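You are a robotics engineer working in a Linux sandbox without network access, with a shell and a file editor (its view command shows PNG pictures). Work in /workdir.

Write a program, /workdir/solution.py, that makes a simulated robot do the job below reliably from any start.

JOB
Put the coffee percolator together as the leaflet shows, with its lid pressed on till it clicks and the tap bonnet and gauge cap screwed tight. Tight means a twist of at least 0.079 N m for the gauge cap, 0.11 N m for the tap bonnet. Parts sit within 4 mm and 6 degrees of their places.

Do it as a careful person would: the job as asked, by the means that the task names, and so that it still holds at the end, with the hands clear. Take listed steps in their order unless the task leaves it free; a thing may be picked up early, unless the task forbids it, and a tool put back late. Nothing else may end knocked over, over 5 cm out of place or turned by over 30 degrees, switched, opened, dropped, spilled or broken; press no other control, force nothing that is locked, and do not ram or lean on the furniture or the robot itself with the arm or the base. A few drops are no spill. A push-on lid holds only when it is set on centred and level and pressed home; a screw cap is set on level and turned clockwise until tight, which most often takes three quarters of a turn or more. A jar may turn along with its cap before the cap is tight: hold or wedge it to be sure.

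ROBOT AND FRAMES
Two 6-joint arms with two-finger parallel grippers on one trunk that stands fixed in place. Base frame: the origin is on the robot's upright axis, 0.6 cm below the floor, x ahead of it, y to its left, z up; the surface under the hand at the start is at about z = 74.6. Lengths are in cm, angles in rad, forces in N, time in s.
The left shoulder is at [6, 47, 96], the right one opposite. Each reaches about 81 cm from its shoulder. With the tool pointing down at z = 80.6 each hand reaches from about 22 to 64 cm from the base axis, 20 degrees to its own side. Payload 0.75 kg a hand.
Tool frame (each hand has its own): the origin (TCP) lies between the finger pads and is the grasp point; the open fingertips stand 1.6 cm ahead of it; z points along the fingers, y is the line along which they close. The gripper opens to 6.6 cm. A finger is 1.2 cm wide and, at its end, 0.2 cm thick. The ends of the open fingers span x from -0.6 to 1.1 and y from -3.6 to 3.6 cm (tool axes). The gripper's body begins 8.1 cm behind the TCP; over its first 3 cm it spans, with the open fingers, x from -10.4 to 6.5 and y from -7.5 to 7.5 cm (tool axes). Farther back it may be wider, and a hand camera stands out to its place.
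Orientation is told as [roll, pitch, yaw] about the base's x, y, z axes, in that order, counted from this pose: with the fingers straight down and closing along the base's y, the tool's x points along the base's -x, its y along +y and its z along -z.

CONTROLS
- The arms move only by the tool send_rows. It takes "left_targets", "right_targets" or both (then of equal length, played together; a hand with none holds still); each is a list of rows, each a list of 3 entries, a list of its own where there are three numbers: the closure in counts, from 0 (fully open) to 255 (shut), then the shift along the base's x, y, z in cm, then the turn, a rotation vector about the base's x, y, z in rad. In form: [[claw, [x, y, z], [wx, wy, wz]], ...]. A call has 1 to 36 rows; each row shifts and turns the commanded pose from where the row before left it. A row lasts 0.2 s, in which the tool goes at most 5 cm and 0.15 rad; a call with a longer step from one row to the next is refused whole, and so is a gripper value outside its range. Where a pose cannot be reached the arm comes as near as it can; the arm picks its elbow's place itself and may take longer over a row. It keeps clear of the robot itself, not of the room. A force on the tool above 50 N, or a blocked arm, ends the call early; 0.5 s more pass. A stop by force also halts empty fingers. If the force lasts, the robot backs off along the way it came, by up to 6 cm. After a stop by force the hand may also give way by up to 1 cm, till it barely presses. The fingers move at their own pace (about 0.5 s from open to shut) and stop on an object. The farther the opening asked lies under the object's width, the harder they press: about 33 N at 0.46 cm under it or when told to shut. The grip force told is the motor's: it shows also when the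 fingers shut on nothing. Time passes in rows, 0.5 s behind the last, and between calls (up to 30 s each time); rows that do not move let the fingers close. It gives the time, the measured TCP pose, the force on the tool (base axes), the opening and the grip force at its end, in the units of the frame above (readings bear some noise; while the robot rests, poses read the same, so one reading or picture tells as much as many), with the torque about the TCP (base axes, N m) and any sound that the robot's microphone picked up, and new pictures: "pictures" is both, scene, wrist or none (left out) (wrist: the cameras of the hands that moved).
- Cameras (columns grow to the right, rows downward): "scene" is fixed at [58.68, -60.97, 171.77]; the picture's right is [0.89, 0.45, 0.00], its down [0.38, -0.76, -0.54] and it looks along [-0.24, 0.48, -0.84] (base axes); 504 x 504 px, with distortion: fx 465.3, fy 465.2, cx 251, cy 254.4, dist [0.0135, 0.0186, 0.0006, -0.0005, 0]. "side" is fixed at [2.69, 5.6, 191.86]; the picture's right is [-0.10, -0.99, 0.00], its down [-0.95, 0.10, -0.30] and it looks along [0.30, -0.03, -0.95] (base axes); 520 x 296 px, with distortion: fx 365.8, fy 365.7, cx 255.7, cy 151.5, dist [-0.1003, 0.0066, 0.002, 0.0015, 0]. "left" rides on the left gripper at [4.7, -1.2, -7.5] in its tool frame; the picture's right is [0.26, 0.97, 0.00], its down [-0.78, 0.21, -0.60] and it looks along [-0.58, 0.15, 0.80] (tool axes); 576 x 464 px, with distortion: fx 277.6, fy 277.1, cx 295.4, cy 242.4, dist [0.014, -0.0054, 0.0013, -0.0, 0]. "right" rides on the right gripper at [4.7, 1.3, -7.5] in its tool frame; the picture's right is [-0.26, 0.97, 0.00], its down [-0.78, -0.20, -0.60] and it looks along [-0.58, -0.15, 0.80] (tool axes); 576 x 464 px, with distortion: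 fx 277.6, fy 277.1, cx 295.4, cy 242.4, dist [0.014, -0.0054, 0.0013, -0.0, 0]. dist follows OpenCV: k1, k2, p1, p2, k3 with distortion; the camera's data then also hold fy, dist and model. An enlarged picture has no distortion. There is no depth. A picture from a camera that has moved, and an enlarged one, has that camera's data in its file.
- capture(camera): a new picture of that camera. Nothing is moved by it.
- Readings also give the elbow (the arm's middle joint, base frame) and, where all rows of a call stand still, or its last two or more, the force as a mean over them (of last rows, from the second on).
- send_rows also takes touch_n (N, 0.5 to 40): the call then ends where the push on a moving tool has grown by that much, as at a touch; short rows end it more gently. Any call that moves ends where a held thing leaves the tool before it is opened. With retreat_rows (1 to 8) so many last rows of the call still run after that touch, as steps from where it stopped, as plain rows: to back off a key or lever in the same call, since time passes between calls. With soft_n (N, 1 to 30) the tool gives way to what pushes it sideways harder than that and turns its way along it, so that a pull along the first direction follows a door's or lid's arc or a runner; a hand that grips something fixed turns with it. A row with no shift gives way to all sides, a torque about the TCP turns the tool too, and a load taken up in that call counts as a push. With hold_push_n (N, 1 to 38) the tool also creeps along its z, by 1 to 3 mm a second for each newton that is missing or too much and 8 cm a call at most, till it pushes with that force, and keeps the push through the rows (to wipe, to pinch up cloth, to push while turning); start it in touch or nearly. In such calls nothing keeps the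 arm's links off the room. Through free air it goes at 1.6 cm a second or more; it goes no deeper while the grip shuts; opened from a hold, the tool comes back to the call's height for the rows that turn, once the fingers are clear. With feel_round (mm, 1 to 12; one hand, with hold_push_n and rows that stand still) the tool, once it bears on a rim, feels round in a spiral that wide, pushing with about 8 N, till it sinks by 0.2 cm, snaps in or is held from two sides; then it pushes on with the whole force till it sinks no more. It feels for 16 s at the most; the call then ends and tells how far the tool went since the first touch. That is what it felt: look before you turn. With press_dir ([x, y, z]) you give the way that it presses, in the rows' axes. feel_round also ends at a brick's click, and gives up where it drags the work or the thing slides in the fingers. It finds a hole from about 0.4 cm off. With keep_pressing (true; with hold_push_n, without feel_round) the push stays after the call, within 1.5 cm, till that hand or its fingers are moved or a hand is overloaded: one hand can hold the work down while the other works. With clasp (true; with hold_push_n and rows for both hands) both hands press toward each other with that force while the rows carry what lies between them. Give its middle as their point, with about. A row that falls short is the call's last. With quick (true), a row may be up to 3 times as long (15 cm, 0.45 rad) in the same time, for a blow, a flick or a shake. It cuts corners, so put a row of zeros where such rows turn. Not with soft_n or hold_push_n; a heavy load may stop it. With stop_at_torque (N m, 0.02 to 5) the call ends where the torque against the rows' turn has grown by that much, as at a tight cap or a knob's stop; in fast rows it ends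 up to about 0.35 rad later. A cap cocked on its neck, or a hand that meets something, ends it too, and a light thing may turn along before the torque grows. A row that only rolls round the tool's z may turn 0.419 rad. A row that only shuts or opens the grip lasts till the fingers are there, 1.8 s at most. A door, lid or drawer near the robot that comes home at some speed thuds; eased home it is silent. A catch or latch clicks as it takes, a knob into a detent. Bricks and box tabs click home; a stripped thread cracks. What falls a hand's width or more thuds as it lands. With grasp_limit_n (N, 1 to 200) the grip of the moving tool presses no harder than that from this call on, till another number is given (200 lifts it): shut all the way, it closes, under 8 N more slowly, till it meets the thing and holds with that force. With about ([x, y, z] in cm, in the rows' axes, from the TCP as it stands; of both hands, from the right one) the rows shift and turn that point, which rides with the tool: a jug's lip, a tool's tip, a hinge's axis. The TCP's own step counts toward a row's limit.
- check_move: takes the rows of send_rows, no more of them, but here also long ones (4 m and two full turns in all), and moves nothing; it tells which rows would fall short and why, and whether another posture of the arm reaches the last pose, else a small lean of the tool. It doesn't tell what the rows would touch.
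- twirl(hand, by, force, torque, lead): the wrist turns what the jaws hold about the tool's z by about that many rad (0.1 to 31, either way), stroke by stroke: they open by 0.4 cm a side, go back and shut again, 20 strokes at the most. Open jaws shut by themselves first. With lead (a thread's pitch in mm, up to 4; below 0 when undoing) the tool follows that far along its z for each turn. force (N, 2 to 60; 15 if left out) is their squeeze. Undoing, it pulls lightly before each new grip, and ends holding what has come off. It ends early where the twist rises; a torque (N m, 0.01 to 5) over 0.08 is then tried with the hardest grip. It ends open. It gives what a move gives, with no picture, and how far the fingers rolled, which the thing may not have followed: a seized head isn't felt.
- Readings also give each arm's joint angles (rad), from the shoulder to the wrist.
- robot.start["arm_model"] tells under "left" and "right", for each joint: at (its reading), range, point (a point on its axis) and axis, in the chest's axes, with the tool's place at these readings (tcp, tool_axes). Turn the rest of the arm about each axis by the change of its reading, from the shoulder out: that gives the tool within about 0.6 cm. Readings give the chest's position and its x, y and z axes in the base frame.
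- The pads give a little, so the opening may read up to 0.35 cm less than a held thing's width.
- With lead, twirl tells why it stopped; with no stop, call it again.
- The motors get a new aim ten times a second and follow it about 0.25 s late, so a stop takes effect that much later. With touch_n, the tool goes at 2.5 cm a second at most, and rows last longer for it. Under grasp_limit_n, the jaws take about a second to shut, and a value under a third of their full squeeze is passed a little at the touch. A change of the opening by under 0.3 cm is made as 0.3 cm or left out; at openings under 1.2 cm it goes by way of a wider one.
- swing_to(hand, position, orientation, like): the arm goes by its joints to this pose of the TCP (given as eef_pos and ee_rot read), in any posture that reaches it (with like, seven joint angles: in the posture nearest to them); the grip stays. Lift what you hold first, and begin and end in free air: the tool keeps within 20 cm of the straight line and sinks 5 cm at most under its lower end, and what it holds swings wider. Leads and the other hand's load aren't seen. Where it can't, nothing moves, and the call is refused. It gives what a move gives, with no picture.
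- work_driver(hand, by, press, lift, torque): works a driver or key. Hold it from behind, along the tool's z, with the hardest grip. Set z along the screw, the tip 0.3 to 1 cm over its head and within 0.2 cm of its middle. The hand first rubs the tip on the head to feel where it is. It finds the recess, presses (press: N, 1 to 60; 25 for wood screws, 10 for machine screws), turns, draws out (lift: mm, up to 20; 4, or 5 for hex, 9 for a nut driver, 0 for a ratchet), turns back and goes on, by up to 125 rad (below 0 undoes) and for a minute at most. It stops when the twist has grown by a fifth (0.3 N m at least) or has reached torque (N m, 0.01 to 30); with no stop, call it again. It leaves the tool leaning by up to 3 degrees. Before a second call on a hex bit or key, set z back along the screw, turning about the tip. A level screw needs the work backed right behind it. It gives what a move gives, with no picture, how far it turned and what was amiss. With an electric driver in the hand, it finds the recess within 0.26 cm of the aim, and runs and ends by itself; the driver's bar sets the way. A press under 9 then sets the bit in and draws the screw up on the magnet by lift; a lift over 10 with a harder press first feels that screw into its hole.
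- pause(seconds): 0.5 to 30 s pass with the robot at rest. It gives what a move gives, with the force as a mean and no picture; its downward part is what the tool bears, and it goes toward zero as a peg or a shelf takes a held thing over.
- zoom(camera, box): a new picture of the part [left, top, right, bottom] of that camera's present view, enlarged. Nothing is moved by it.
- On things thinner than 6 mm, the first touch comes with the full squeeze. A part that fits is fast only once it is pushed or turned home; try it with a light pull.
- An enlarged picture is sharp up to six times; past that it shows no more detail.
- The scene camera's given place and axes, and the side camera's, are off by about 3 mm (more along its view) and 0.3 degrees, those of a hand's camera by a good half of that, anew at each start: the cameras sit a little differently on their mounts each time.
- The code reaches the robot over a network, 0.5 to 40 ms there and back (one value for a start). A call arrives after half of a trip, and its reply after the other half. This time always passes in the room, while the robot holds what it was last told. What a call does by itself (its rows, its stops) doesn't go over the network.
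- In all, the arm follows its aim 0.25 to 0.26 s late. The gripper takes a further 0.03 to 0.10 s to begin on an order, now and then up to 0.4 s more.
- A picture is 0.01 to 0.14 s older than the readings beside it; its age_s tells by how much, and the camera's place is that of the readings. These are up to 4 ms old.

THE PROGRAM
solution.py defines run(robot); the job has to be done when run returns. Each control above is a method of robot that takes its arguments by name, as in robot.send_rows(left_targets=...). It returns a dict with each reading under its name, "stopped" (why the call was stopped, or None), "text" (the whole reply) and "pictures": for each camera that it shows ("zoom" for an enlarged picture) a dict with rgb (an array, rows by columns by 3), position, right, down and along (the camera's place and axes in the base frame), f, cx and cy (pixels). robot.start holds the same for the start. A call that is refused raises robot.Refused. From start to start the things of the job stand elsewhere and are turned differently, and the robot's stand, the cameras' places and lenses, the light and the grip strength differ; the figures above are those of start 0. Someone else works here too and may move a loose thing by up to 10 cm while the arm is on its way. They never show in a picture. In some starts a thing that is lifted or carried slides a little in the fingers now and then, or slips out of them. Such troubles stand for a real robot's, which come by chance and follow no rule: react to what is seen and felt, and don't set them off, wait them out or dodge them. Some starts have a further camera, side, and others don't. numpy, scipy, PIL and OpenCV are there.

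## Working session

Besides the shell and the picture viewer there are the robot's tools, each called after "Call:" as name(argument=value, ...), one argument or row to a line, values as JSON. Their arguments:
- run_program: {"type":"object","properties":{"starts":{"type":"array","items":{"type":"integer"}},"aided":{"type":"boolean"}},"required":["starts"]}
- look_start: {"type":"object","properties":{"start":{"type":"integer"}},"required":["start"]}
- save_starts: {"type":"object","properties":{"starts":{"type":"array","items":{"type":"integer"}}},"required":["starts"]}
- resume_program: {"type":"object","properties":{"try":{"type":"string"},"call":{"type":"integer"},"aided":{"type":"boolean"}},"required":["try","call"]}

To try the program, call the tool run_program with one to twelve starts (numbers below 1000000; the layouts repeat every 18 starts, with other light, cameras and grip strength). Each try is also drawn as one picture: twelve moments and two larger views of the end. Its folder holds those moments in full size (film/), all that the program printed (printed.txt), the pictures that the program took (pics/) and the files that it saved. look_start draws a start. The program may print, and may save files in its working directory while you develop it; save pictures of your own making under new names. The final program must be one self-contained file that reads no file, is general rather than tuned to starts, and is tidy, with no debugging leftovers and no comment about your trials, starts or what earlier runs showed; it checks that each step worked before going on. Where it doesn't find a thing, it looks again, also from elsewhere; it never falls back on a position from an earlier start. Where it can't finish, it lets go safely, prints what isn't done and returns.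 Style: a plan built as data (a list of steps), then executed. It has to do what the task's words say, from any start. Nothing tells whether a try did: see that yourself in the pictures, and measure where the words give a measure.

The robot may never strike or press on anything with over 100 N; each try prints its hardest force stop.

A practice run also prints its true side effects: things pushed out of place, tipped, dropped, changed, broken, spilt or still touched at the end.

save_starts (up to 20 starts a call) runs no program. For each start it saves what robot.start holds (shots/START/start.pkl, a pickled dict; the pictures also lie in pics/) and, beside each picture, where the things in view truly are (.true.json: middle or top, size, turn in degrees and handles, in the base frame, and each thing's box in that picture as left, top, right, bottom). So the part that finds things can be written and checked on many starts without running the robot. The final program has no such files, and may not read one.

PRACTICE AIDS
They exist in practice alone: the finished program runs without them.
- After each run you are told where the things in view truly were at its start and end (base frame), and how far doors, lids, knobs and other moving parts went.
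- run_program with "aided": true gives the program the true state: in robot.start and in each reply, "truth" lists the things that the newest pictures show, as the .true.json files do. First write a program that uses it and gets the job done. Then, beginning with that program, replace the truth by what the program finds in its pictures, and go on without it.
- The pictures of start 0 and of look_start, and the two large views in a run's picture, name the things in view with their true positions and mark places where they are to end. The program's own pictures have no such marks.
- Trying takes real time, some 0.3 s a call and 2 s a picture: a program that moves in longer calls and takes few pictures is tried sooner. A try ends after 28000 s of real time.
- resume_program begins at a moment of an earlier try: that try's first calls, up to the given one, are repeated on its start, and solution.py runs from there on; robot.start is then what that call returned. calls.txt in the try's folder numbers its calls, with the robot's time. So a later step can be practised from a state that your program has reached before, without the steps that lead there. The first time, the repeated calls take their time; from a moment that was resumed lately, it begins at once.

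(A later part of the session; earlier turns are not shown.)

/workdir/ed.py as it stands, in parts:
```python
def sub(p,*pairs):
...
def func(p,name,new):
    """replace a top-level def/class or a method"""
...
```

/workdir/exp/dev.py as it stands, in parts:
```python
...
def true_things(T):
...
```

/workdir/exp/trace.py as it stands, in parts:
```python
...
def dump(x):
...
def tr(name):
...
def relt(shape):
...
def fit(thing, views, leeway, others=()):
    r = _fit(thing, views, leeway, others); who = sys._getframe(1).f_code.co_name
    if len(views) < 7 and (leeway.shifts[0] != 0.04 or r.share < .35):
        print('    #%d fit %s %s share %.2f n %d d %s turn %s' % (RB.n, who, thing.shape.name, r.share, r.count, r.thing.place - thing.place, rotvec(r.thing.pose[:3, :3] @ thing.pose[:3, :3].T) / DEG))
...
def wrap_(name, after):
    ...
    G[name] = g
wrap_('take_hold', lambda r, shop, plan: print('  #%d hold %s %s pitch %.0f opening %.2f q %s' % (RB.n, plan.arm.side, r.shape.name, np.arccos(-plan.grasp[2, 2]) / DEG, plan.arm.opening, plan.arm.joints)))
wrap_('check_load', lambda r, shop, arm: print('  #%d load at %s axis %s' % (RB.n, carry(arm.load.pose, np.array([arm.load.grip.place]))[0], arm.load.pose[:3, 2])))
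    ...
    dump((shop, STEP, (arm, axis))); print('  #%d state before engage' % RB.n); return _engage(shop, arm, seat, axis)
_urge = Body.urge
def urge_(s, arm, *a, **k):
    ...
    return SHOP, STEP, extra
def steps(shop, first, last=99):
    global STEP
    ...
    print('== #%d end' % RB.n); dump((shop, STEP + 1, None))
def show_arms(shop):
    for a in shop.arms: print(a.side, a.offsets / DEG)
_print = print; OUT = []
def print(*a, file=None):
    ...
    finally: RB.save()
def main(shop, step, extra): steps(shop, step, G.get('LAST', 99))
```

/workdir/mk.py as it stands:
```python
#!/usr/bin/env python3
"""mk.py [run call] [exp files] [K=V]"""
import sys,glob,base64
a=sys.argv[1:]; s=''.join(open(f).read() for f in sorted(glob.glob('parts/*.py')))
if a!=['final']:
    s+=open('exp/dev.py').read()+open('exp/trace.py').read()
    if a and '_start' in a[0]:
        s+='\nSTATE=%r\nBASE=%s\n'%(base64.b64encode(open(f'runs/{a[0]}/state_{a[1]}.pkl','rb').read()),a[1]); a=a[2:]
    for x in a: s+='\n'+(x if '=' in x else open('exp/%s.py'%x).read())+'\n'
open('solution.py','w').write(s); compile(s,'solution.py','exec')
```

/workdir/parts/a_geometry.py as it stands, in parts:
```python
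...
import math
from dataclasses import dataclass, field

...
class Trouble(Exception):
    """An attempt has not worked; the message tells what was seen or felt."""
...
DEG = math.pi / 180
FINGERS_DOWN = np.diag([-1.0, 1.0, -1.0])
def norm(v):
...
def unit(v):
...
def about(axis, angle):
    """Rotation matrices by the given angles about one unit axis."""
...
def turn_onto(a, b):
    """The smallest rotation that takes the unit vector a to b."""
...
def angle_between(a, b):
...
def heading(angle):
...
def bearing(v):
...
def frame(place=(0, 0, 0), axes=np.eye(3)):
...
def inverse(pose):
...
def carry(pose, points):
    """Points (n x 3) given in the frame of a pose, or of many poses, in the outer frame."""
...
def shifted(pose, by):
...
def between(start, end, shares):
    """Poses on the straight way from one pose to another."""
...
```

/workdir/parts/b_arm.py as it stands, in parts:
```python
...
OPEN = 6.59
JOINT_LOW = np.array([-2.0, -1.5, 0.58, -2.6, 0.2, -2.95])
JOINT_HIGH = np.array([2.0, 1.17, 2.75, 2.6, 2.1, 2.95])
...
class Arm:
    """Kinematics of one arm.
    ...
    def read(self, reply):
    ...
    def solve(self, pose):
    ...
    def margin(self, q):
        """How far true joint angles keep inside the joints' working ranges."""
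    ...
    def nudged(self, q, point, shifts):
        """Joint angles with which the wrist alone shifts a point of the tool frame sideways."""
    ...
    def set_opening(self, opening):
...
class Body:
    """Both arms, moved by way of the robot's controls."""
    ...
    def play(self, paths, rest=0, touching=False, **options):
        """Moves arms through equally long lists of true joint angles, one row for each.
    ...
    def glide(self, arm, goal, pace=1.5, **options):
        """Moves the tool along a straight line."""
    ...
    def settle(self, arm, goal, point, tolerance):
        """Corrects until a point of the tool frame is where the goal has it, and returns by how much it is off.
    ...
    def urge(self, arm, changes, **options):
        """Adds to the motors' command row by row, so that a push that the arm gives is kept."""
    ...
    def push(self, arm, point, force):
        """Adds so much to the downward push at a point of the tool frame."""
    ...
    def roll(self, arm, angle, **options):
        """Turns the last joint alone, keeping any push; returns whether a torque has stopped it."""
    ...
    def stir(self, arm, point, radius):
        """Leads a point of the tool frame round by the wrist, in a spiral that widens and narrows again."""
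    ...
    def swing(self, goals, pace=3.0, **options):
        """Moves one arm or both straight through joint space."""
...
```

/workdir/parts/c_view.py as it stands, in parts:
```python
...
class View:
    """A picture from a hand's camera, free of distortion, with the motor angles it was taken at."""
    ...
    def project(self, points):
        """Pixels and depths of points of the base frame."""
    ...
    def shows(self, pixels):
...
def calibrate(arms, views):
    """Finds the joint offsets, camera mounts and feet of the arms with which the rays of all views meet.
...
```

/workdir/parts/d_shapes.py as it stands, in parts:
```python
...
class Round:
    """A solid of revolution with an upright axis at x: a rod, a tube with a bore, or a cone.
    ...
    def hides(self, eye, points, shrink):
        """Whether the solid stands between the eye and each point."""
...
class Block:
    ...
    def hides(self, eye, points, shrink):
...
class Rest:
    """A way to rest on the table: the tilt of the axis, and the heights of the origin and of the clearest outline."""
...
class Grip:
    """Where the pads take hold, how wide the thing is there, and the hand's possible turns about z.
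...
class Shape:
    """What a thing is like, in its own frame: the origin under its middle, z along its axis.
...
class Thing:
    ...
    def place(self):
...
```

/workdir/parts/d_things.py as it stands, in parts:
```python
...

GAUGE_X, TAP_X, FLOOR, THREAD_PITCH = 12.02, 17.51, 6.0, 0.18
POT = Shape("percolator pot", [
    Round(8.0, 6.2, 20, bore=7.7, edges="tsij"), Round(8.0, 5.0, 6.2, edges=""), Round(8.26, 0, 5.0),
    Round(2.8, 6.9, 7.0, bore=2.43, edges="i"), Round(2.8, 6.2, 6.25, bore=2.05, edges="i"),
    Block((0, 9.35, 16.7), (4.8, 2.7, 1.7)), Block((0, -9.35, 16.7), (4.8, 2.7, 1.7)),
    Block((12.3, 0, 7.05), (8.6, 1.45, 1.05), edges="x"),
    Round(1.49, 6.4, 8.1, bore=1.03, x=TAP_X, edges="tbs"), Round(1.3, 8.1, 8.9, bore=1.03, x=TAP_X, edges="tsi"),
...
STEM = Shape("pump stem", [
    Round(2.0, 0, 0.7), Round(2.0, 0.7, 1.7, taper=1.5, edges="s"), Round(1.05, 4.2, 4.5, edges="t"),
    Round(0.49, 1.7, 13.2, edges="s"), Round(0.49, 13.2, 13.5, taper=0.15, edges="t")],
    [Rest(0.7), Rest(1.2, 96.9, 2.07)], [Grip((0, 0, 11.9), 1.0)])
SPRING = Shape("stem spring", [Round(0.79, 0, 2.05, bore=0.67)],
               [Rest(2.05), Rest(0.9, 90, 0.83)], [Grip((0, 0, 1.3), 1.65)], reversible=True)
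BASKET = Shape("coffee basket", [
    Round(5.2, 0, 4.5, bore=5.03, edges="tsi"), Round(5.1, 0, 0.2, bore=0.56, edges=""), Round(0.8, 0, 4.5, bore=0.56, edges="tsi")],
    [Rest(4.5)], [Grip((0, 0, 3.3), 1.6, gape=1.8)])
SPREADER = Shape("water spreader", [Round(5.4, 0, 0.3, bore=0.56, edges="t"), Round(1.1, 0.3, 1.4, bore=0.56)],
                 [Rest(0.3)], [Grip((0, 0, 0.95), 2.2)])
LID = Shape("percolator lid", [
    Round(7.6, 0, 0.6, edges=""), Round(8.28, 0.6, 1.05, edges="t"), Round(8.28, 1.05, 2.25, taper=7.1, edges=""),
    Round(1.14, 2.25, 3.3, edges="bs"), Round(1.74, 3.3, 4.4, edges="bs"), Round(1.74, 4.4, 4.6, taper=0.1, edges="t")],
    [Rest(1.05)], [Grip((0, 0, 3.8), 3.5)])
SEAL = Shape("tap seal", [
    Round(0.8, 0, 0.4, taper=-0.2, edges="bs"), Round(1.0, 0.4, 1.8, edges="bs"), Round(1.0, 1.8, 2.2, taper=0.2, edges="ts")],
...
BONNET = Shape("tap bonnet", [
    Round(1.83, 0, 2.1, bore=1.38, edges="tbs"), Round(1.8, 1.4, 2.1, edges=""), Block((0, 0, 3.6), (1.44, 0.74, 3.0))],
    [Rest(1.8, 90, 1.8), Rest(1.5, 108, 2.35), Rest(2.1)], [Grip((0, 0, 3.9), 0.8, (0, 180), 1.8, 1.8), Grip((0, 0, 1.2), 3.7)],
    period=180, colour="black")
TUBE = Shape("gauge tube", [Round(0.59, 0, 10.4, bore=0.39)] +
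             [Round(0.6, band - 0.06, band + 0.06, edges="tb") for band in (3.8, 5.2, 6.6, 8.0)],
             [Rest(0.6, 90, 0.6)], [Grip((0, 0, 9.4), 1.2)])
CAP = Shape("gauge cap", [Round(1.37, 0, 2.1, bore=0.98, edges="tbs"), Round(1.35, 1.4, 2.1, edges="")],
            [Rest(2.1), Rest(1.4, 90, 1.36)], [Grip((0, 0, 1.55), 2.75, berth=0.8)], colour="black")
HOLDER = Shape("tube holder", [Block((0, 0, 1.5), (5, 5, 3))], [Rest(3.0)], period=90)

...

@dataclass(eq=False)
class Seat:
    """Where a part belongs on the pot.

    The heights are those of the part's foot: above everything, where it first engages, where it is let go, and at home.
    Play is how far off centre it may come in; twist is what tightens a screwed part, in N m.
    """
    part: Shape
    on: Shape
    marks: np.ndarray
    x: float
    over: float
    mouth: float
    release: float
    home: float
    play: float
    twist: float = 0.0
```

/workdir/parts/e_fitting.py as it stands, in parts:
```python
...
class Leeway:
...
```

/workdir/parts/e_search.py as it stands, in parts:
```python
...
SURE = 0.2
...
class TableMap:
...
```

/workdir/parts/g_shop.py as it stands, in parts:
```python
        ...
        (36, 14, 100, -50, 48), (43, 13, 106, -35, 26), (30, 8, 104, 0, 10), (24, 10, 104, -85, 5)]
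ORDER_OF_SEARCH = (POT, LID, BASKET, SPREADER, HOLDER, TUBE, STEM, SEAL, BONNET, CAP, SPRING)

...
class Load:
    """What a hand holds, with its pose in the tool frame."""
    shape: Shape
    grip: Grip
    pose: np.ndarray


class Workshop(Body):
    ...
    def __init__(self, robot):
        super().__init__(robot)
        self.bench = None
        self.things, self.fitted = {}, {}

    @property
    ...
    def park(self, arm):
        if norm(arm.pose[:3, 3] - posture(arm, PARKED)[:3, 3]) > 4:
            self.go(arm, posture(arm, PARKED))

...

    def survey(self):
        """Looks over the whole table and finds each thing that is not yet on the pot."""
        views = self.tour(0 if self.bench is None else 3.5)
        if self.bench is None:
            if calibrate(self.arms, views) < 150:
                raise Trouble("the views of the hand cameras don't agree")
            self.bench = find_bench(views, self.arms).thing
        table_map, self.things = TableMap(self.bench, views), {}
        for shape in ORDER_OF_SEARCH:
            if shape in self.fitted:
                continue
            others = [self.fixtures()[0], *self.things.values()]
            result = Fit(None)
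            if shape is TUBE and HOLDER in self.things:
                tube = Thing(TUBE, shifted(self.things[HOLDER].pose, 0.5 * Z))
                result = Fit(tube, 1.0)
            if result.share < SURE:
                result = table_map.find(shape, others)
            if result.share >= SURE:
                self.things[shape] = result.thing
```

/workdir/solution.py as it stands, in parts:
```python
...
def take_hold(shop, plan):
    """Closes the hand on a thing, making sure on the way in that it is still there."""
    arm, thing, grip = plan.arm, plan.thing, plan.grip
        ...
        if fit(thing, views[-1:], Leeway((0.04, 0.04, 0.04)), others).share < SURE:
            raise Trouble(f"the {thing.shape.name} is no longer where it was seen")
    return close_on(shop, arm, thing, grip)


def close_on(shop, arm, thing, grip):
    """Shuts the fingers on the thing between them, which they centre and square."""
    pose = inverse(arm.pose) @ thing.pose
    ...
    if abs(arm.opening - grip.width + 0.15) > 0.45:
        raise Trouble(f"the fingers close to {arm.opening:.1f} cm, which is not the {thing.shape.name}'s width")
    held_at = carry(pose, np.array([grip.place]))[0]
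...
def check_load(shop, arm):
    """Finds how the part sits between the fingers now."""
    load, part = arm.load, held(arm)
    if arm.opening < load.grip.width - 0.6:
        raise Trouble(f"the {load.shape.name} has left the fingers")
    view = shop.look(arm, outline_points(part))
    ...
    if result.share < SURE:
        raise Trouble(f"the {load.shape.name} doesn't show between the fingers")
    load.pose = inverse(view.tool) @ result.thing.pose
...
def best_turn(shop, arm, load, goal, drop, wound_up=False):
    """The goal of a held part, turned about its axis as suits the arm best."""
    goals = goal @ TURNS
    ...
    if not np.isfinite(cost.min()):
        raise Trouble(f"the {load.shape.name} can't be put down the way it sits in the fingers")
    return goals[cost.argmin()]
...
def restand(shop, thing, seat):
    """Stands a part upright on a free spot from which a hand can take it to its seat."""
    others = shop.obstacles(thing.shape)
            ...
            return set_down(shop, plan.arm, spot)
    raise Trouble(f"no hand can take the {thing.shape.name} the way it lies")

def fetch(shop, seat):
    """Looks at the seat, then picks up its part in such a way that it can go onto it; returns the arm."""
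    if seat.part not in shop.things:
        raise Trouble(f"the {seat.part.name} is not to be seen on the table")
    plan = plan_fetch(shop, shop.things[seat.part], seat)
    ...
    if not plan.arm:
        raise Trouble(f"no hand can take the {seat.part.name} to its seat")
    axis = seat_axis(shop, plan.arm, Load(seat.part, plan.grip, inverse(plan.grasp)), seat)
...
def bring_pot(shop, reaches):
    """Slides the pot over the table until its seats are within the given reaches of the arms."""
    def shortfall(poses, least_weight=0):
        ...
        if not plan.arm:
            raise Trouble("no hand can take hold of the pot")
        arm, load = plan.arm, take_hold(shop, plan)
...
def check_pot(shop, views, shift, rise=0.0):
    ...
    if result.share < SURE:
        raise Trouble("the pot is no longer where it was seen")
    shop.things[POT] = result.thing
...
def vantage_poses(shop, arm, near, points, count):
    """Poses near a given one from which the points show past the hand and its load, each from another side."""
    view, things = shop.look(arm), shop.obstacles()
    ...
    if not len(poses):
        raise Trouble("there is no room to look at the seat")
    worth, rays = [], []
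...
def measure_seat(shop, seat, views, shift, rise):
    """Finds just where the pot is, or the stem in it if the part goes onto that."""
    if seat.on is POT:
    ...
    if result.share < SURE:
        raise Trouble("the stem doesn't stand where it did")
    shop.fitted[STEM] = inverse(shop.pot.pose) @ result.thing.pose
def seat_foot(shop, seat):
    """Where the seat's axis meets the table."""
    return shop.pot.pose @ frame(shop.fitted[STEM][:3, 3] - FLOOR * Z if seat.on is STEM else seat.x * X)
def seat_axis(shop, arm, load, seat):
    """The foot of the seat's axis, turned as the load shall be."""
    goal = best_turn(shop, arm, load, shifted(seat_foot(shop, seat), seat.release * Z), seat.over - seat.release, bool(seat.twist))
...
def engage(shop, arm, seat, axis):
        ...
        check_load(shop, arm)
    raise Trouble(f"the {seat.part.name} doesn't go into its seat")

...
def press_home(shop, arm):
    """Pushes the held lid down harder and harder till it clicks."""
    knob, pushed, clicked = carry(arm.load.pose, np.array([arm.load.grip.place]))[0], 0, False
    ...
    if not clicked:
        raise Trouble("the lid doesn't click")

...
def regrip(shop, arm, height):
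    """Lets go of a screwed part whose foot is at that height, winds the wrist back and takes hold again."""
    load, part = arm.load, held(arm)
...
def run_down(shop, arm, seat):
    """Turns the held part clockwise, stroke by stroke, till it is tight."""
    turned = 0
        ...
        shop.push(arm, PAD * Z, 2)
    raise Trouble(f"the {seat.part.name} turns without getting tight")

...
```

View /workdir/v/a.png

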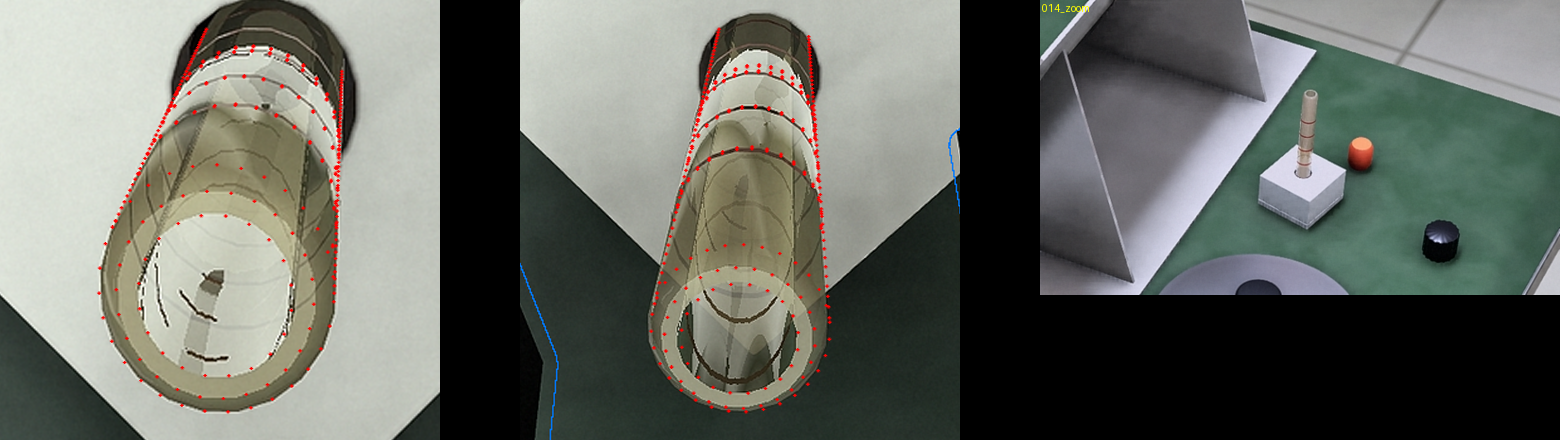

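```bash
cd /workdir && cp -r parts /tmp/parts_028 && cat > /tmp/e.py <<'E'
import sys; sys.path.insert(0,'/workdir')
from ed import *
sub('a_geometry.py','dataclass, field','dataclass, field, replace')
s=open('/workdir/parts/d_things.py').read()
a=s.index('TUBE = Shape'); b=s.index('CAP = Shape')
s=s[:a]+'''TUBE = Shape("gauge tube", [
    Round(0.5, 0, 0.4, bore=0.4, taper=-0.1, edges="bs"), Round(0.6, 0.4, 10, bore=0.4, edges="s"),
    Round(0.6, 10, 10.4, bore=0.4, taper=0.1, edges="tsi"),
    *(Round(0.61, band - 0.04, band + 0.04, bore=0.4, edges="tb") for band in (2.6, 3.9, 5.2, 6.5, 7.8))],
    [Rest(0.6, 90, 0.6), Rest(10.4)], [Grip((0, 0, 9.4), 1.2)], reversible=True)
'''+s[b:]
s=s.replace('''SEAL = Shape(''','''LIDDED_POT = replace(POT, rests=[Rest(LID_HOME + 1.05)], solids=POT.solids + [
    replace(solid, low=solid.low + LID_HOME, high=solid.high + LID_HOME) for solid in LID.solids])
SEAL = Shape(''').replace('FLOOR, THREAD_PITCH = 12.02, 17.51, 6.0, 0.18','FLOOR, LID_HOME, THREAD_PITCH = 12.0, 17.5, 6.0, 19.2, 0.17').replace('Grip((0, 0, 1.55), 2.75, berth=0.8)','Grip((0, 0, 1.15), 2.75, gape=1.8)')
s=s[:s.index('@dataclass(eq=False)\nclass Seat')]+'''@dataclass(eq=False)
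class Seat:
    """Where a part belongs: on the pot or on the stem, so far along the pot's x.

    The heights are those of the part's foot: where it first engages, how deep the hand leads it, and at home.
    The marks are points of the pot to look at, and the twist is what tightens a screwed part, in N m.
    """
    part: Shape
    on: Shape
    x: float
    mouth: float
    depth: float
    home: float
    marks: np.ndarray
    twist: float = 0.0
    hover: float = 2.2

    @property
    def over(self):
        return self.mouth + self.hover
'''
open('/workdir/parts/d_things.py','w').write(s)

sub('g_shop.py','''    """What a hand holds, with its pose in the tool frame."""
    shape: Shape
    grip: Grip
    pose: np.ndarray
''','''    """What a hand holds, with its pose in the tool frame and, while it is carried, the pose it was taken from."""
    shape: Shape
    grip: Grip
    pose: np.ndarray
    taken_from: np.ndarray = None
''','''        self.bench = None
        self.things, self.fitted = {}, {}
''','''        self.bench, self.tours = None, 0
        self.things, self.fitted, self.brought = {}, {}, set()
''','ORDER_OF_SEARCH =','TOUR_SHIFTS = [(0, 0, 3.5), (-3, 3, 5), (-2, -2, 7)]\nORDER_OF_SEARCH =')
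func('g_shop.py','tour','''
    def tour(self):
        """Views of the whole table from both hands, from somewhat other places each time."""
        def angles(*values):
            return {arm: arm.solve(posture(arm, value + np.r_[shift, 0, 0])) for arm, value in zip(self.arms, values)}

        views, shift = [], TOUR_SHIFTS[(self.tours - 1) % len(TOUR_SHIFTS)] if self.tours else (0, 0, 0)
        self.tours += 1
        for arm in self.arms:
            arm.set_opening(OPEN)
        self.swing(angles(READY, READY))
        for values in zip(TOUR, TOUR[::-1]):
            pictures = self.swing(angles(*values), rest=3, pictures="wrist")["pictures"]
            views += [View(arm, pictures[arm.side]) for arm in self.arms]
        self.swing({arm: arm.solve(posture(arm, PARKED)) for arm in self.arms})
        return views
''')
func('g_shop.py','survey','''
    def survey(self):
        """Looks over the whole table and finds each thing that is not yet on the pot."""
        views = self.tour()
        if self.bench is None:
            if calibrate(self.arms, views) < 150:
                raise Trouble("the views of the hand cameras don't agree")
            self.bench = find_bench(views, self.arms).thing
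        table_map, things = TableMap(self.bench, views), {}
        for shape in (shape for shape in ORDER_OF_SEARCH if shape not in self.fitted):
            others = [self.fixtures()[0], *things.values()]
            results = [table_map.find(shape, others)]
            if shape is POT and LID in self.brought:
                results.append(table_map.find(LIDDED_POT, others))
            if shape is TUBE and HOLDER in things:
                tube = Thing(TUBE, shifted(things[HOLDER].pose, 0.5 * Z))
                in_holder = fit(tube, best_views(tube, views, others, 8), Leeway((0.15, 0.15, 0.05)), others)
                results = [in_holder] if in_holder.share >= SURE else results
            best = max(results, key=lambda result: result.share)
            if best.share >= SURE:
                things[shape] = Thing(shape, best.thing.pose)
        if POT not in things:
            raise Trouble("the pot is not to be seen")
        self.things = things
''')
E
python3 /tmp/e.py
cat > parts/h_skills.py <<'E'


# --------------------------------------------------------------------------- taking hold and letting go

def outline_points(thing):
    return carry(thing.pose, thing.shape.points)


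def held(arm):
    return Thing(arm.load.shape, arm.pose @ arm.load.pose)


def has_lost_load(arm):
    return arm.opening < arm.load.grip.width - 0.6


def tool_at(arm, pose, height):
    """The pose of the tool with the held part so high above a pose."""
    return shifted(pose, height * Z) @ inverse(arm.load.pose)


def height_over(arm, pose):
    return held(arm).place[2] - pose[2, 3]


def take_hold(shop, plan):
    """Closes the hand on a thing, making sure on the way in that it is still there."""
    arm, thing, grip = plan.arm, plan.thing, plan.grip
    others, views = shop.obstacles(thing.shape), []
    arm.set_opening(grip.width + grip.gape)
    shop.travel(arm, backed(thing.pose @ plan.grasp, APPROACH))
    for back in (APPROACH, 2.5, 0.0):
        if views:
            shop.settle(arm, backed(thing.pose @ plan.grasp, back), PAD, 0.1 + 0.1 * back)
        views.append(shop.look(arm, outline_points(thing)))
        thing = fit(plan.thing, views, resting_leeway(thing, 0.3, 0.03), others).thing
        if fit(thing, views[-1:], Leeway((0.04, 0.04, 0.04)), others).share < SURE:
            raise Trouble(f"the {thing.shape.name} is no longer where it was seen")
    close_on(shop, arm, thing, grip)


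def close_on(shop, arm, thing, grip):
    """Shuts the fingers on the thing between them, which they centre and square."""
    pose = inverse(arm.pose) @ thing.pose
    shop.grip(arm, 0)
    if abs(arm.opening - grip.width + 0.15) > 0.45:
        raise Trouble(f"the fingers close to {arm.opening:.1f} cm, which is not the {thing.shape.name}'s width")
    held_at = carry(pose, np.array([grip.place]))[0]
    square = turn_onto(pose[:3, 2], unit(pose[:3, 2] * [1, 0, 1]))
    arm.load = Load(thing.shape, grip, frame(held_at * [1, 0, 1], square) @ frame(-held_at) @ pose)


def pick_up(shop, plan):
    arm = plan.arm
    take_hold(shop, plan)
    arm.load.taken_from = held(arm).pose
    del shop.things[plan.thing.shape]
    shop.glide(arm, shifted(arm.pose, 4 * Z), pace=0.7, rest=2)
    check_load(shop, arm)


def check_load(shop, arm):
    """Finds how the part sits between the fingers now."""
    load, part = arm.load, held(arm)
    if has_lost_load(arm):
        raise Trouble(f"the {load.shape.name} has left the fingers")
    view = shop.look(arm, outline_points(part))
    pads = view.tool @ frame(carry(load.pose, np.array([load.grip.place]))[0])
    firm = fit(part, [view], Leeway((0.08, 0.03, 0.05), (0.01, 0.02, 0), pads))
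    slid = fit(part, [view], Leeway((0.3, 0.03, 0.45), (0.01, 0.12, 0), pads))
    result = firm if firm.share > 0.85 * slid.share else slid
    if result.share < SURE:
        raise Trouble(f"the {load.shape.name} doesn't show between the fingers")
    load.pose = inverse(view.tool) @ result.thing.pose


def sink(shop, arm, pose, aim, enough, stride):
    """Lowers the held part to a height over a pose, step by step, while the wrist keeps its foot in line.

    Where it bears on something before it is low enough, it is stirred under that light touch to find its way.
    """
    foot, radii, behind, gain = arm.load.pose[:3, 3], [0.15, 0.3], 0.0, 0.9
    touch = 0.011 * norm((arm.pose[:3, 3] - arm.shoulder)[:2])
    while (height := height_over(arm, pose)) > aim:
        step = 0
        if behind < touch:
            step = min(stride, height - aim + 0.15, stride + touch - 0.2 - behind)
            lower = arm.solve(shifted(arm.pose, -step * Z))
            steered = arm.nudged(lower, foot, gain * (pose[:3, 3] - held(arm).place))
            shop.urge(arm, np.linspace(0, steered - arm.joints, 3 + int(step / 0.3))[1:])
        elif radii and height > enough:
            shop.stir(arm, foot, radii.pop(0))
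        else:
            break
        behind, gain = max(behind + step - height + height_over(arm, pose), 0), 0.5
    return height


def let_go(shop, arm):
    shop.grip(arm, arm.load.grip.width + arm.load.grip.berth)
    arm.load = None
    shop.glide(arm, shifted(arm.pose, 4 * Z), pace=0.7, rest=2)


def best_turn(shop, arm, load, goal, drop, wound_up=False):
    """The goal of a held part, turned about its axis as suits the arm best."""
    goals = goal @ TURNS
    poses = goals @ inverse(load.pose)
    cost = placing_strain(arm, load.grip, poses, (0, drop / 2, drop), shop.obstacles(load.shape), shop.table)
    if not np.isfinite(cost.min()):
        raise Trouble(f"the {load.shape.name} can't be put down the way it sits in the fingers")
    return goals[np.argmin(cost + wound_up * arm.solve(poses)[:, 5])]


def set_down(shop, arm, pose):
    shop.travel(arm, tool_at(arm, pose, 4.5))
    shop.settle(arm, tool_at(arm, pose, 3.2), arm.load.pose[:3, 3], 0.15)
    shop.glide(arm, tool_at(arm, pose, 1.0), pace=0.4, rest=2)
    sink(shop, arm, pose, -0.4, np.inf, 0.4)
    shop.things[arm.load.shape] = Thing(arm.load.shape, frame([*held(arm).place[:2], pose[2, 3]], pose[:3, :3]))
    let_go(shop, arm)


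def free_hands(shop):
    """Puts back what is being carried, opens the hands and takes them out of the way."""
    for arm in shop.arms:
        if arm.load and arm.load.taken_from is not None and not has_lost_load(arm):
            set_down(shop, arm, arm.load.taken_from)
        if shop.things and not is_parked(arm):
            shop.grip(arm, arm.opening + 1.2 * (arm.squeeze > 2))
            arm.load = None
            for way in (-APPROACH * arm.pose[:3, 2], 5 * Z, 5 * Z):
                q = arm.solve(shifted(arm.pose, np.linspace(0, way, 6)))
                room = clearance(arm, q, shop.riding_points(arm), shop.obstacles())
                if arm.margin(q[-1]) > 0 and room.min() > min(room[0] - 0.3, 0.3):
                    shop.play({arm: q[1:]})
            shop.park(arm)


# --------------------------------------------------------------------------- bringing things within reach

# For a side: where along the pot's x a seat is, how far from that shoulder it may be, and how much that counts.
REACH_OUTSIDE = [("right", 0, 60, 1), ("right", GAUGE_X, 52, 1), ("right", TAP_X, 52, 1)]
REACH_INSIDE = [("left", 0, 58, 1)] + [(side, x, reach, 0.15) for side, x, reach, _ in REACH_OUTSIDE]


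def bring_pot(shop, reaches):
    """Slides the pot over the table until its seats are within the given reaches of the arms."""
    def shortfall(poses, least_weight=0):
        return sum(weight * np.maximum(norm((poses[..., :3, 3] + x * poses[..., :3, 0] - shoulders[side])[..., :2]) - reach, 0)
                   for side, x, reach, weight in reaches if weight >= least_weight)

    shoulders = {arm.side: arm.shoulder for arm in shop.arms}
    if shortfall(shop.pot.pose, 1) < 2.5:
        return
    loose = [thing for thing in shop.things.values() if thing is not shop.pot]
    route = pot_route(shop.pot, shop.bench, shop.fixtures(), loose, shortfall)
    while len(route) > 1:
        plan, count = plan_drag(shop.arms, route, shop.fixtures() + loose, shop.table)
        if not (arm := plan.arm):
            raise Trouble("no hand can take hold of the pot")
        take_hold(shop, plan)
        poses = np.concatenate([between(a, b, (0.25, 0.5, 0.75, 1)) for a, b in zip(route, route[1:count])])
        poses[:, 2, 3] = (arm.pose @ inverse(plan.grasp) @ frame(plan.grip.place))[2, 3] - plan.grip.place[2]
        for first in range(0, len(poses), 12):
            shop.play({arm: arm.solve(poses[first:first + 12] @ plan.grasp)}, touching=True)
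        reached = held(arm).pose
        shop.things[POT] = Thing(POT, frame([*reached[:2, 3], shop.pot.place[2]], about(Z, bearing(reached[:3, 0]))))
        let_go(shop, arm)
        shop.glide(arm, backed(arm.pose, 2), rest=3)
        check_pot(shop, [shop.look(arm)], 1.5)
        route = np.concatenate([shop.pot.pose[None], route[count:]])


def check_pot(shop, views, shift, rise=0.0):
    results = [fit(shop.pot, views, Leeway((far, far, rise), (0, 0, far / 15)), shop.obstacles(POT)) for far in (shift, 0.8)]
    result = results[int(results[0].share < 0.85 * results[1].share)]
    if result.share < SURE:
        raise Trouble("the pot is no longer where it was seen")
    shop.things[POT] = result.thing


def plan_fetch(shop, thing, seat):
    goal, others = shop.pot.pose @ frame((seat.x, 0, seat.depth)), shop.obstacles(thing.shape)
    return min((plan_carry(arm, thing, goal, seat.over - seat.depth, others, shop.table, bool(seat.twist)) for arm in shop.arms),
               key=lambda plan: plan.cost)


def restand(shop, thing, seat):
    """Stands a part upright on a free spot from which a hand can take it to its seat."""
    others = shop.obstacles(thing.shape)
    spots, room = free_spots(thing.shape, shop.bench, others)
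    stretch = np.min([np.abs(norm((spots - arm.shoulder)[:, :2]) - 40) for arm in shop.arms], axis=0)
    costs = 0.1 * norm(spots - thing.place) + 0.1 * stretch - room
    while np.isfinite(costs.min(initial=np.inf)):
        spot = spots[costs.argmin()]
        costs[norm(spots - spot) < 4.5] = np.inf
        plan = min((plan_carry(arm, thing, frame(spot), 4.5, others, shop.table) for arm in shop.arms), key=lambda plan: plan.cost)
        if plan.arm and plan_fetch(shop, Thing(thing.shape, frame(spot)), seat).arm:
            pick_up(shop, plan)
            return set_down(shop, plan.arm, best_turn(shop, plan.arm, plan.arm.load, frame(spot), 4.5))
    raise Trouble(f"no hand can take the {thing.shape.name} the way it lies")


def fetch(shop, seat):
    """Looks at the seat, then picks up its part in such a way that it can go onto it; returns the arm."""
    if seat.part not in shop.things:
        raise Trouble(f"the {seat.part.name} is not to be seen on the table")
    plan = plan_fetch(shop, shop.things[seat.part], seat)
    if not plan.arm:
        restand(shop, shop.things[seat.part], seat)
        plan = plan_fetch(shop, shop.things[seat.part], seat)
    if not plan.arm:
        raise Trouble(f"no hand can take the {seat.part.name} to its seat")
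    axis = seat_axis(shop, plan.arm, Load(seat.part, plan.grip, inverse(plan.grasp)), seat)
    sight_seat(shop, plan.arm, seat, shifted(axis, seat.over * Z) @ plan.grasp, 2)
    pick_up(shop, plan)
    return plan.arm


# --------------------------------------------------------------------------- looking at the seats

def vantage_poses(shop, arm, near, points, count):
    """Poses near a given one from which the points show past the hand and its load, each from another side."""
    view, things = shop.look(arm), shop.obstacles()
    offsets = np.stack(np.meshgrid(np.arange(-14, 15, 2.0), np.arange(-14, 15, 2.0), (0, 3, 7)), -1).reshape(-1, 3)
    poses = shifted(near, offsets)
    poses = poses[arm.margin(arm.solve(poses)) > 0.05]
    poses = poses[clearance(arm, arm.solve(poses), shop.riding_points(arm), things) > 1.3]
    if not len(poses):
        raise Trouble("there is no room to look at the seat")
    worth, rays = [], []
    for pose in poses:
        eye = (pose @ arm.mount)[:3, 3]
        pixels, depth = view.project(carry(view.tool @ inverse(pose), points))
        shown = view.shows(pixels) * np.exp(-norm((pixels - view.centre) / view.size) ** 2)
        for thing in [shop.pot, *(Thing(load.shape, pose @ arm.load.pose) for load in view.loads)]:
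            shown *= ~thing.hides(eye, points)
        rays.append(unit(points.mean(0) - eye))
        worth.append(shown.mean() / (norm(points - eye).mean() + 0.3 * norm(pose[:3, 3] - arm.pose[:3, 3])))
    chosen = [np.argmax(worth)]
    while len(chosen) < count:
        worth = worth * np.minimum(angle_between(np.array(rays), rays[chosen[-1]]), 0.7)
        chosen.append(np.argmax(worth))
    return poses[chosen]


def look_round(shop, arm, near, points, count):
    """A whole and an enlarged view of the points from each of so many sides."""
    views = []
    for pose in vantage_poses(shop, arm, near, points, count):
        shop.travel(arm, pose)
        views += [shop.look(arm), shop.look(arm, points)]
    return views


def sight_seat(shop, arm, seat, near, count):
    measure_seat(shop, seat, look_round(shop, arm, near, carry(shop.pot.pose, seat.marks), count), 0.2, 0.08 * (count - 1))


def measure_seat(shop, seat, views, shift, rise):
    """Finds just where the pot is, or the stem in it if the part goes onto that."""
    if seat.on is POT:
        return check_pot(shop, views, shift, rise)
    stem = Thing(STEM, shop.pot.pose @ shop.fitted[STEM])
    result = fit(stem, views, Leeway((shift, shift, rise)), shop.obstacles(STEM))
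    if result.share < SURE:
        raise Trouble("the stem doesn't stand where it did")
    shop.fitted[STEM] = inverse(shop.pot.pose) @ result.thing.pose


def seat_foot(shop, seat):
    """Where the seat's axis meets the table."""
    return shop.pot.pose @ frame(shop.fitted[STEM][:3, 3] - FLOOR * Z if seat.on is STEM else seat.x * X)


def seat_axis(shop, arm, load, seat):
    """The foot of the seat's axis, turned as the load shall be."""
    goal = best_turn(shop, arm, load, shifted(seat_foot(shop, seat), seat.depth * Z), seat.over - seat.depth, bool(seat.twist))
    return shifted(goal, -seat.depth * Z)


def part_at(shop, seat, height):
    return Thing(seat.part, shifted(seat_foot(shop, seat), height * Z))


def find_on_seat(shop, arm, seat, near):
    """Looks for the part on its seat from two sides; returns it as it sits there, or None."""
    points = outline_points(part_at(shop, seat, seat.home))
    points = points[points[:, 2] > points[:, 2].max() - max(2.2, 2 * seat.part.radius)]
    shop.fitted[seat.part] = frame((seat.x, 0, seat.home))
    views = look_round(shop, arm, near, points[::1 + len(points) // 60], 2)
    if seat.x:
        check_pot(shop, views, 0.3)
    others = shop.obstacles(seat.part)
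    leeway = Leeway((0.25, 0.25, 0.3), (0.03, 0.03, 0.15 * bool(seat.part.period)), frame(points.mean(0)))
    result = max((fit(best_spin(part_at(shop, seat, seat.home + higher), views, others), views, leeway, others)
                  for higher in (0, 1.0)), key=lambda result: result.share)
    if result.share < SURE or (seat.part.colour and not has_its_colour(result.thing, views)):
        del shop.fitted[seat.part]
        return None
    shop.things.pop(seat.part, None)
    return result.thing


def is_home(shop, seat, part):
    return abs(part.place[2] - part_at(shop, seat, seat.home).place[2]) < 0.4 and angle_between(part.axis, Z) < 6 * DEG


# --------------------------------------------------------------------------- putting parts on their seats

def line_up(shop, arm, seat):
    """Holds the part over its seat and measures both; returns the seat's axis."""
    axis = seat_axis(shop, arm, arm.load, seat)
    hides_seat = seat.part.radius > 5
    if hides_seat:
        sight_seat(shop, arm, seat, tool_at(arm, axis, seat.over), 1)
    shop.travel(arm, tool_at(arm, axis, seat.over))
    check_load(shop, arm)
    if not hides_seat:
        measure_seat(shop, seat, [shop.look(arm), shop.look(arm, carry(shop.pot.pose, seat.marks))], 0.08, 0)
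    return frame(seat_foot(shop, seat)[:3, 3], axis[:3, :3])


def engage(shop, arm, seat):
    """Brings the held part into the mouth of its seat; returns the seat's axis."""
    aim = max(seat.mouth - 0.9, seat.depth - 0.25)
    for _ in range(3):
        axis = line_up(shop, arm, seat)
        shop.glide(arm, tool_at(arm, axis, seat.mouth + min(seat.hover - 1, 2.2)), pace=0.6, rest=2)
        if sink(shop, arm, axis, aim, aim + 0.35, 0.3) < aim + 0.55:
            return axis
        shop.glide(arm, tool_at(arm, axis, seat.over), pace=0.6, rest=2)
    raise Trouble(f"the {seat.part.name} doesn't go into its seat")


def lower(shop, arm, seat, axis):
    """Leads the engaged part down as far as the hand has room."""
    arm.load.taken_from = None
    heights = np.arange(seat.depth, seat.home - 0.01, -0.1)
    q = arm.solve(np.array([tool_at(arm, axis, height) for height in heights]))
    room = clearance(arm, q, hand_points(arm, arm.load.grip.width + arm.load.grip.berth), [shop.pot])
    lowest = heights[max(np.cumprod((room > 0.8) & (arm.margin(q) > 0)).sum() - 1, 0)]
    sink(shop, arm, axis, lowest - 0.1, lowest + 0.3, 0.9)


def press_home(shop, arm, seat, axis):
    """Pushes the held lid down harder and harder till it clicks."""
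    knob, pushed, clicked = carry(arm.load.pose, np.array([arm.load.grip.place]))[0], 0, False
    arm.load.taken_from = None
    while not clicked and pushed < 52 and arm.force[2] < 42:
        heard = shop.push(arm, knob, 4).get("heard") or ""
        pushed, clicked = pushed + 4, "snap" in heard or "click" in heard
    shop.push(arm, knob, -pushed)
    if not clicked:
        raise Trouble("the lid doesn't click")


def regrip(shop, arm, seat, height):
    """Lets go of a screwed part whose foot is at that height, winds the wrist back and takes hold again."""
    load, part = arm.load, held(arm)
    part.pose = frame([*part.place[:2], shop.pot.place[2] + height], about(Z, bearing(part.pose[:3, 0])))
    shop.grip(arm, load.grip.width + load.grip.berth)
    arm.load = None
    step = (part.shape.period or 10) * DEG
    turn = bearing(arm.pose[:3, 1]) - 90 * DEG + (arm.motors[5] - JOINT_LOW[5] - 0.1) // step * step
    pads = part.place + (load.grip.place[2] + seat.depth - height) * Z
    grasp = inverse(part.pose) @ frame(pads, about(Z, turn) @ FINGERS_DOWN) @ frame(-PAD * Z)
    shop.swing({arm: arm.solve(part.pose @ grasp)}, rest=3)
    leeway = Leeway((0.15, 0.15, 0.04), (0, 0, 0.06 * bool(part.shape.period)))
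    result = fit(part, [shop.look(arm, outline_points(part))], leeway)
    if result.share < SURE:
        raise Trouble(f"the {part.shape.name} doesn't show on its neck")
    shop.settle(arm, result.thing.pose @ grasp, PAD * Z, 0.1)
    close_on(shop, arm, result.thing, load.grip)


def pull_tight(shop, arm, seat):
    """Twists on in small steps; returns whether the part holds its twist with the wrist's friction on top."""
    twists = []
    while len(twists) < 20:
        shop.roll(arm, 0.03)
        twists.append(arm.twist)
        if arm.twist > 1.5 * seat.twist + 0.15:
            return True
    return np.median(twists[-8:]) > seat.twist + 0.1


def screw_tight(shop, arm, seat, axis):
    """Turns the held part clockwise, stroke by stroke, till it is tight."""
    arm.load.taken_from = None
    start, turned = min(height_over(arm, axis), seat.depth), 0
    while turned < 5 * math.tau:
        before = arm.motors[5]
        if shop.roll(arm, max(JOINT_HIGH[5] - 0.65 - before, 0.05), stop_at_torque=0.12) and pull_tight(shop, arm, seat):
            return
        turned += max(arm.motors[5] - before, 2)
        regrip(shop, arm, seat, max(start - THREAD_PITCH * turned / math.tau, seat.home))
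        shop.push(arm, PAD * Z, 2)
    raise Trouble(f"the {seat.part.name} turns without getting tight")


def put_on(shop, seat, finish):
    """Brings a part to its seat, finishes it there in the given way, and makes sure by sight that it is home.

    After a trouble the part may be on its seat already; then it is taken hold of there.
    """
    bring_pot(shop, REACH_OUTSIDE if seat.x or seat.part is LID else REACH_INSIDE)
    part = None
    if seat.part in shop.brought and (plan := plan_fetch(shop, part_at(shop, seat, seat.depth), seat)).arm:
        part = find_on_seat(shop, plan.arm, seat, shifted(plan.thing.pose @ plan.grasp, 4 * Z))
    if part and finish is lower and is_home(shop, seat, part):
        return
    if part:
        plan = plan_fetch(shop, part, seat)
        if not (arm := plan.arm):
            raise Trouble(f"no hand can take hold of the {seat.part.name} on its seat")
        take_hold(shop, plan)
        axis = frame(seat_foot(shop, seat)[:3, 3], about(Z, bearing(held(arm).pose[:3, 0])))
    else:
        arm = fetch(shop, seat)
        shop.brought.add(seat.part)
        axis = engage(shop, arm, seat)
    finish(shop, arm, seat, axis)
    let_go(shop, arm)
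    part = find_on_seat(shop, arm, seat, arm.pose)
    if not part or not is_home(shop, seat, part):
        raise Trouble(f"the {seat.part.name} doesn't sit in its place")
E
cat > parts/i_plan.py <<'E'


# --------------------------------------------------------------------------- the plan

def rings(x, *circles):
    """Points on level circles, each given by its radius and height, round an axis of the pot."""
    return np.concatenate([radius * heading(np.arange(0, math.tau, 0.3)) + [x, 0, height] for radius, height in circles])


WELL, RIM, STEM_TOP = rings(0, (2.5, 7.0)), rings(0, (8.0, 20.0)), rings(0, (1.0, 19.9), (1.0, 18.0))
TAP, GAUGE = rings(TAP_X, (1.3, 8.9), (1.5, 7.0)), rings(GAUGE_X, (0.9, 17.4), (1.25, 15.8))
ATTEMPTS = 5

PLAN = [
    ("find the pot and its parts", Workshop.survey),
    ("stand the pump stem in the well", put_on, Seat(STEM, POT, 0, 7.0, FLOOR, FLOOR, WELL, hover=14.5), lower),
    ("slide the spring onto the stem", put_on, Seat(SPRING, STEM, 0, 19.5, 15.5, 10.5, STEM_TOP), lower),
    ("slide the basket onto the stem", put_on, Seat(BASKET, STEM, 0, 19.5, 12.8, 12.7, STEM_TOP), lower),
    ("lay the spreader on the basket", put_on, Seat(SPREADER, STEM, 0, 19.5, 17.2, 17.2, STEM_TOP), lower),
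    ("press the lid on till it clicks", put_on, Seat(LID, POT, 0, 20.0, 19.3, LID_HOME, RIM), press_home),
    ("put the seal into the tap", put_on, Seat(SEAL, POT, TAP_X, 8.9, 8.0, 8.0, TAP, hover=3.2), lower),
    ("screw the tap bonnet tight", put_on, Seat(BONNET, POT, TAP_X, 8.9, 8.6, 8.1, TAP, 0.11, hover=3.2), screw_tight),
    ("slide the gauge tube into its sockets", put_on, Seat(TUBE, POT, GAUGE_X, 17.4, 8.6, 8.0, GAUGE), lower),
    ("screw the gauge cap tight", put_on, Seat(CAP, POT, GAUGE_X, 17.4, 17.1, 16.6, GAUGE, 0.079, hover=3.2), screw_tight),
    ("take the hands away", free_hands),
]


def attempt(shop, text, skill, *arguments):
    """Carries out a step; after a trouble it frees the hands, looks at everything anew and tries again."""
    for number in range(ATTEMPTS):
        try:
            if number:
                free_hands(shop)
            if number and skill is put_on:
                shop.survey()
            skill(shop, *arguments)
            print(f"Done: {text}.")
            return True
        except (Trouble, shop.robot.Refused) as trouble:
            print(f"Trouble while trying to {text}: {trouble}")
    return False


def run(robot):
    shop = Workshop(robot)
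    for number, step in enumerate(PLAN):
        if not attempt(shop, *step):
            attempt(shop, *PLAN[-1])
            print("Not done: " + "; ".join(text for text, *_ in PLAN[number:-1] or PLAN[-1:]) + ".")
            return
E
python3 - <<'E'
import sys; sys.path.insert(0,'/workdir')
from ed import *
sub('g_shop.py','''        if norm(arm.pose[:3, 3] - posture(arm, PARKED)[:3, 3]) > 4:
''','''        if not is_parked(arm):
''','''@dataclass
class Load''','''def is_parked(arm):
    return norm(arm.pose[:3, 3] - posture(arm, PARKED)[:3, 3]) < 4


@dataclass
class Load''')
s=open('/workdir/exp/trace.py').read()
a=s.index("wrap_('take_hold'"); b=s.index('_urge = Body.urge')
s=s[:a]+'''wrap_('take_hold', lambda r, shop, plan: print('  #%d hold %s %s pitch %.0f opening %.2f q %s' % (RB.n, plan.arm.side, plan.thing.shape.name, np.arccos(-plan.grasp[2, 2]) / DEG, plan.arm.opening, plan.arm.joints)))
wrap_('check_load', lambda r, shop, arm: print('  #%d load at %s axis %s' % (RB.n, carry(arm.load.pose, np.array([arm.load.grip.place]))[0], arm.load.pose[:3, 2])))
wrap_('find_on_seat', lambda r, shop, arm, seat, near: print('  #%d SEAT %s' % (RB.n, seat.part.name), r and (r.place - part_at(shop, seat, seat.home).place), r and '%.1f' % (angle_between(r.axis, Z) / DEG), 'true', relt(seat.part)))
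wrap_('line_up', lambda r, shop, arm, seat: (dump((shop, STEP, (arm, r))), print('  #%d state lined up' % RB.n)))
wrap_('sink', lambda r, shop, arm, pose, aim, enough, stride: print('  #%d SUNK %s to %.2f aim %.2f off %s' % (RB.n, arm.load.shape.name, r, aim, (held(arm).place - pose[:3, 3])[:2])))
wrap_('calibrate', lambda r, arms, views: print('  met', r, [a.offsets / DEG for a in arms]))
_find = TableMap.find
def find_(s, shape, others):
    r = _find(s, shape, others); t = tr(shape.name); w = t and list(true_things({t['name']: t}).values())[0]
    print('  FIND %s %.2f at %s tilt %.0f' % (shape.name, r.share, r.thing.middle, angle_between(r.thing.axis, Z) / DEG), t and 'off %s' % (r.thing.middle - w.middle)); return r
TableMap.find = find_
'''+s[b:]
a=s.index('def steps('); b=s.index('def show_arms')
s=s[:a]+'''_survey = Workshop.survey
def survey_(s):
    _survey(s); dump((s, STEP, None)); print('  #%d state surveyed' % RB.n)
Workshop.survey = survey_
_free = free_hands
def free_hands(shop):
    dump((shop, STEP, 'trouble')); print('  #%d state trouble' % RB.n); _free(shop)
def steps(shop, first, last=99):
    global STEP
    for STEP in range(first, min(last + 1, len(PLAN))):
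        print('== #%d step %d %s  cpu %.0f' % (RB.n, STEP, PLAN[STEP][0], time.process_time())); dump((shop, STEP, None))
        if not attempt(shop, *PLAN[STEP]):
            attempt(shop, *PLAN[-1]); _print('FAILED at step', STEP); break
    print('== #%d end' % RB.n); dump((shop, STEP + 1, None))
'''+s[b:]
s=s.replace("def main(shop, step, extra): steps","def main(shop, step, extra):\n    if extra == 'trouble': free_hands(shop); shop.survey()\n    steps").replace("len(views) < 7 and","(len(views) < 7 or who == 'survey') and")
open('/workdir/exp/trace.py','w').write(s)
E
cat > t11.py <<'E'
from off import *
S=pickle.load(open('shots/0/start.pkl','rb')); a=Arm('left',S)
for sh in [(0,0,0)]+TOUR_SHIFTS: print(np.array([a.margin(a.solve(posture(a,v+np.r_[sh,0,0]))) for v in TOUR]))
E
python3 t11.py; ./mk.py
```

```text
[0.59 0.55 0.47 0.48 0.27 0.31 0.54 0.6  0.53 0.61 0.09 0.81 0.59 0.65]
[0.48 0.43 0.35 0.38 0.38 0.19 0.42 0.48 0.41 0.5  0.21 0.68 0.47 0.53]
[0.37 0.38 0.31 0.24 0.37 0.15 0.38 0.44 0.38 0.43 0.26 0.83 0.48 0.52]
[0.35 0.31 0.24 0.28 0.5  0.08 0.32 0.38 0.29 0.38 0.33 0.53 0.31 0.4 ]
```

```bash
cd /workdir && cat > s <<'E'
#!/bin/bash
# s [pattern] : newest batch, lines that match
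n=$(ls runs | tail -1 | cut -c1-3); n=${N:-$n}
for d in $(ls -dv runs/${n}_*); do echo "--- $d $(grep '^== ' $d/out.txt | tail -2 | cut -c4-22 | tr '\n' ' ')"; awk -v p="${1:-Trouble|Error}" '/#[0-9]+ /{match($0,/#[0-9]+/); c=substr($0,RSTART,RLENGTH)} $0~p{print (($0~/#[0-9]/)?"":c), $0}' $d/out.txt | tr -s ' ' | sed 's/percolator //g; s/\[ /[/g; s/array//; s/Trouble while trying to//' | cut -c1-${W:-150}; done
E
chmod +x s; cat > o <<'E'
#!/bin/bash
# o RUN_startS from to [pattern to drop]
awk -v a=$2 -v b=$3 '/#[0-9]+ /{match($0,/#[0-9]+/); c=substr($0,RSTART+1,RLENGTH-1)+0} c>=a&&c<=b' runs/$1/out.txt | grep -v "${4:-fit take_hold\|fit check_load}" | tr -s ' ' | sed 's/percolator //; s/ turn \[ *-\?0\. *-\?0\. *-\?0\. *\]//; s/\[ /[/g; s/ T .*in pot//' | cut -c1-170
E
```

```text
(no output)
```

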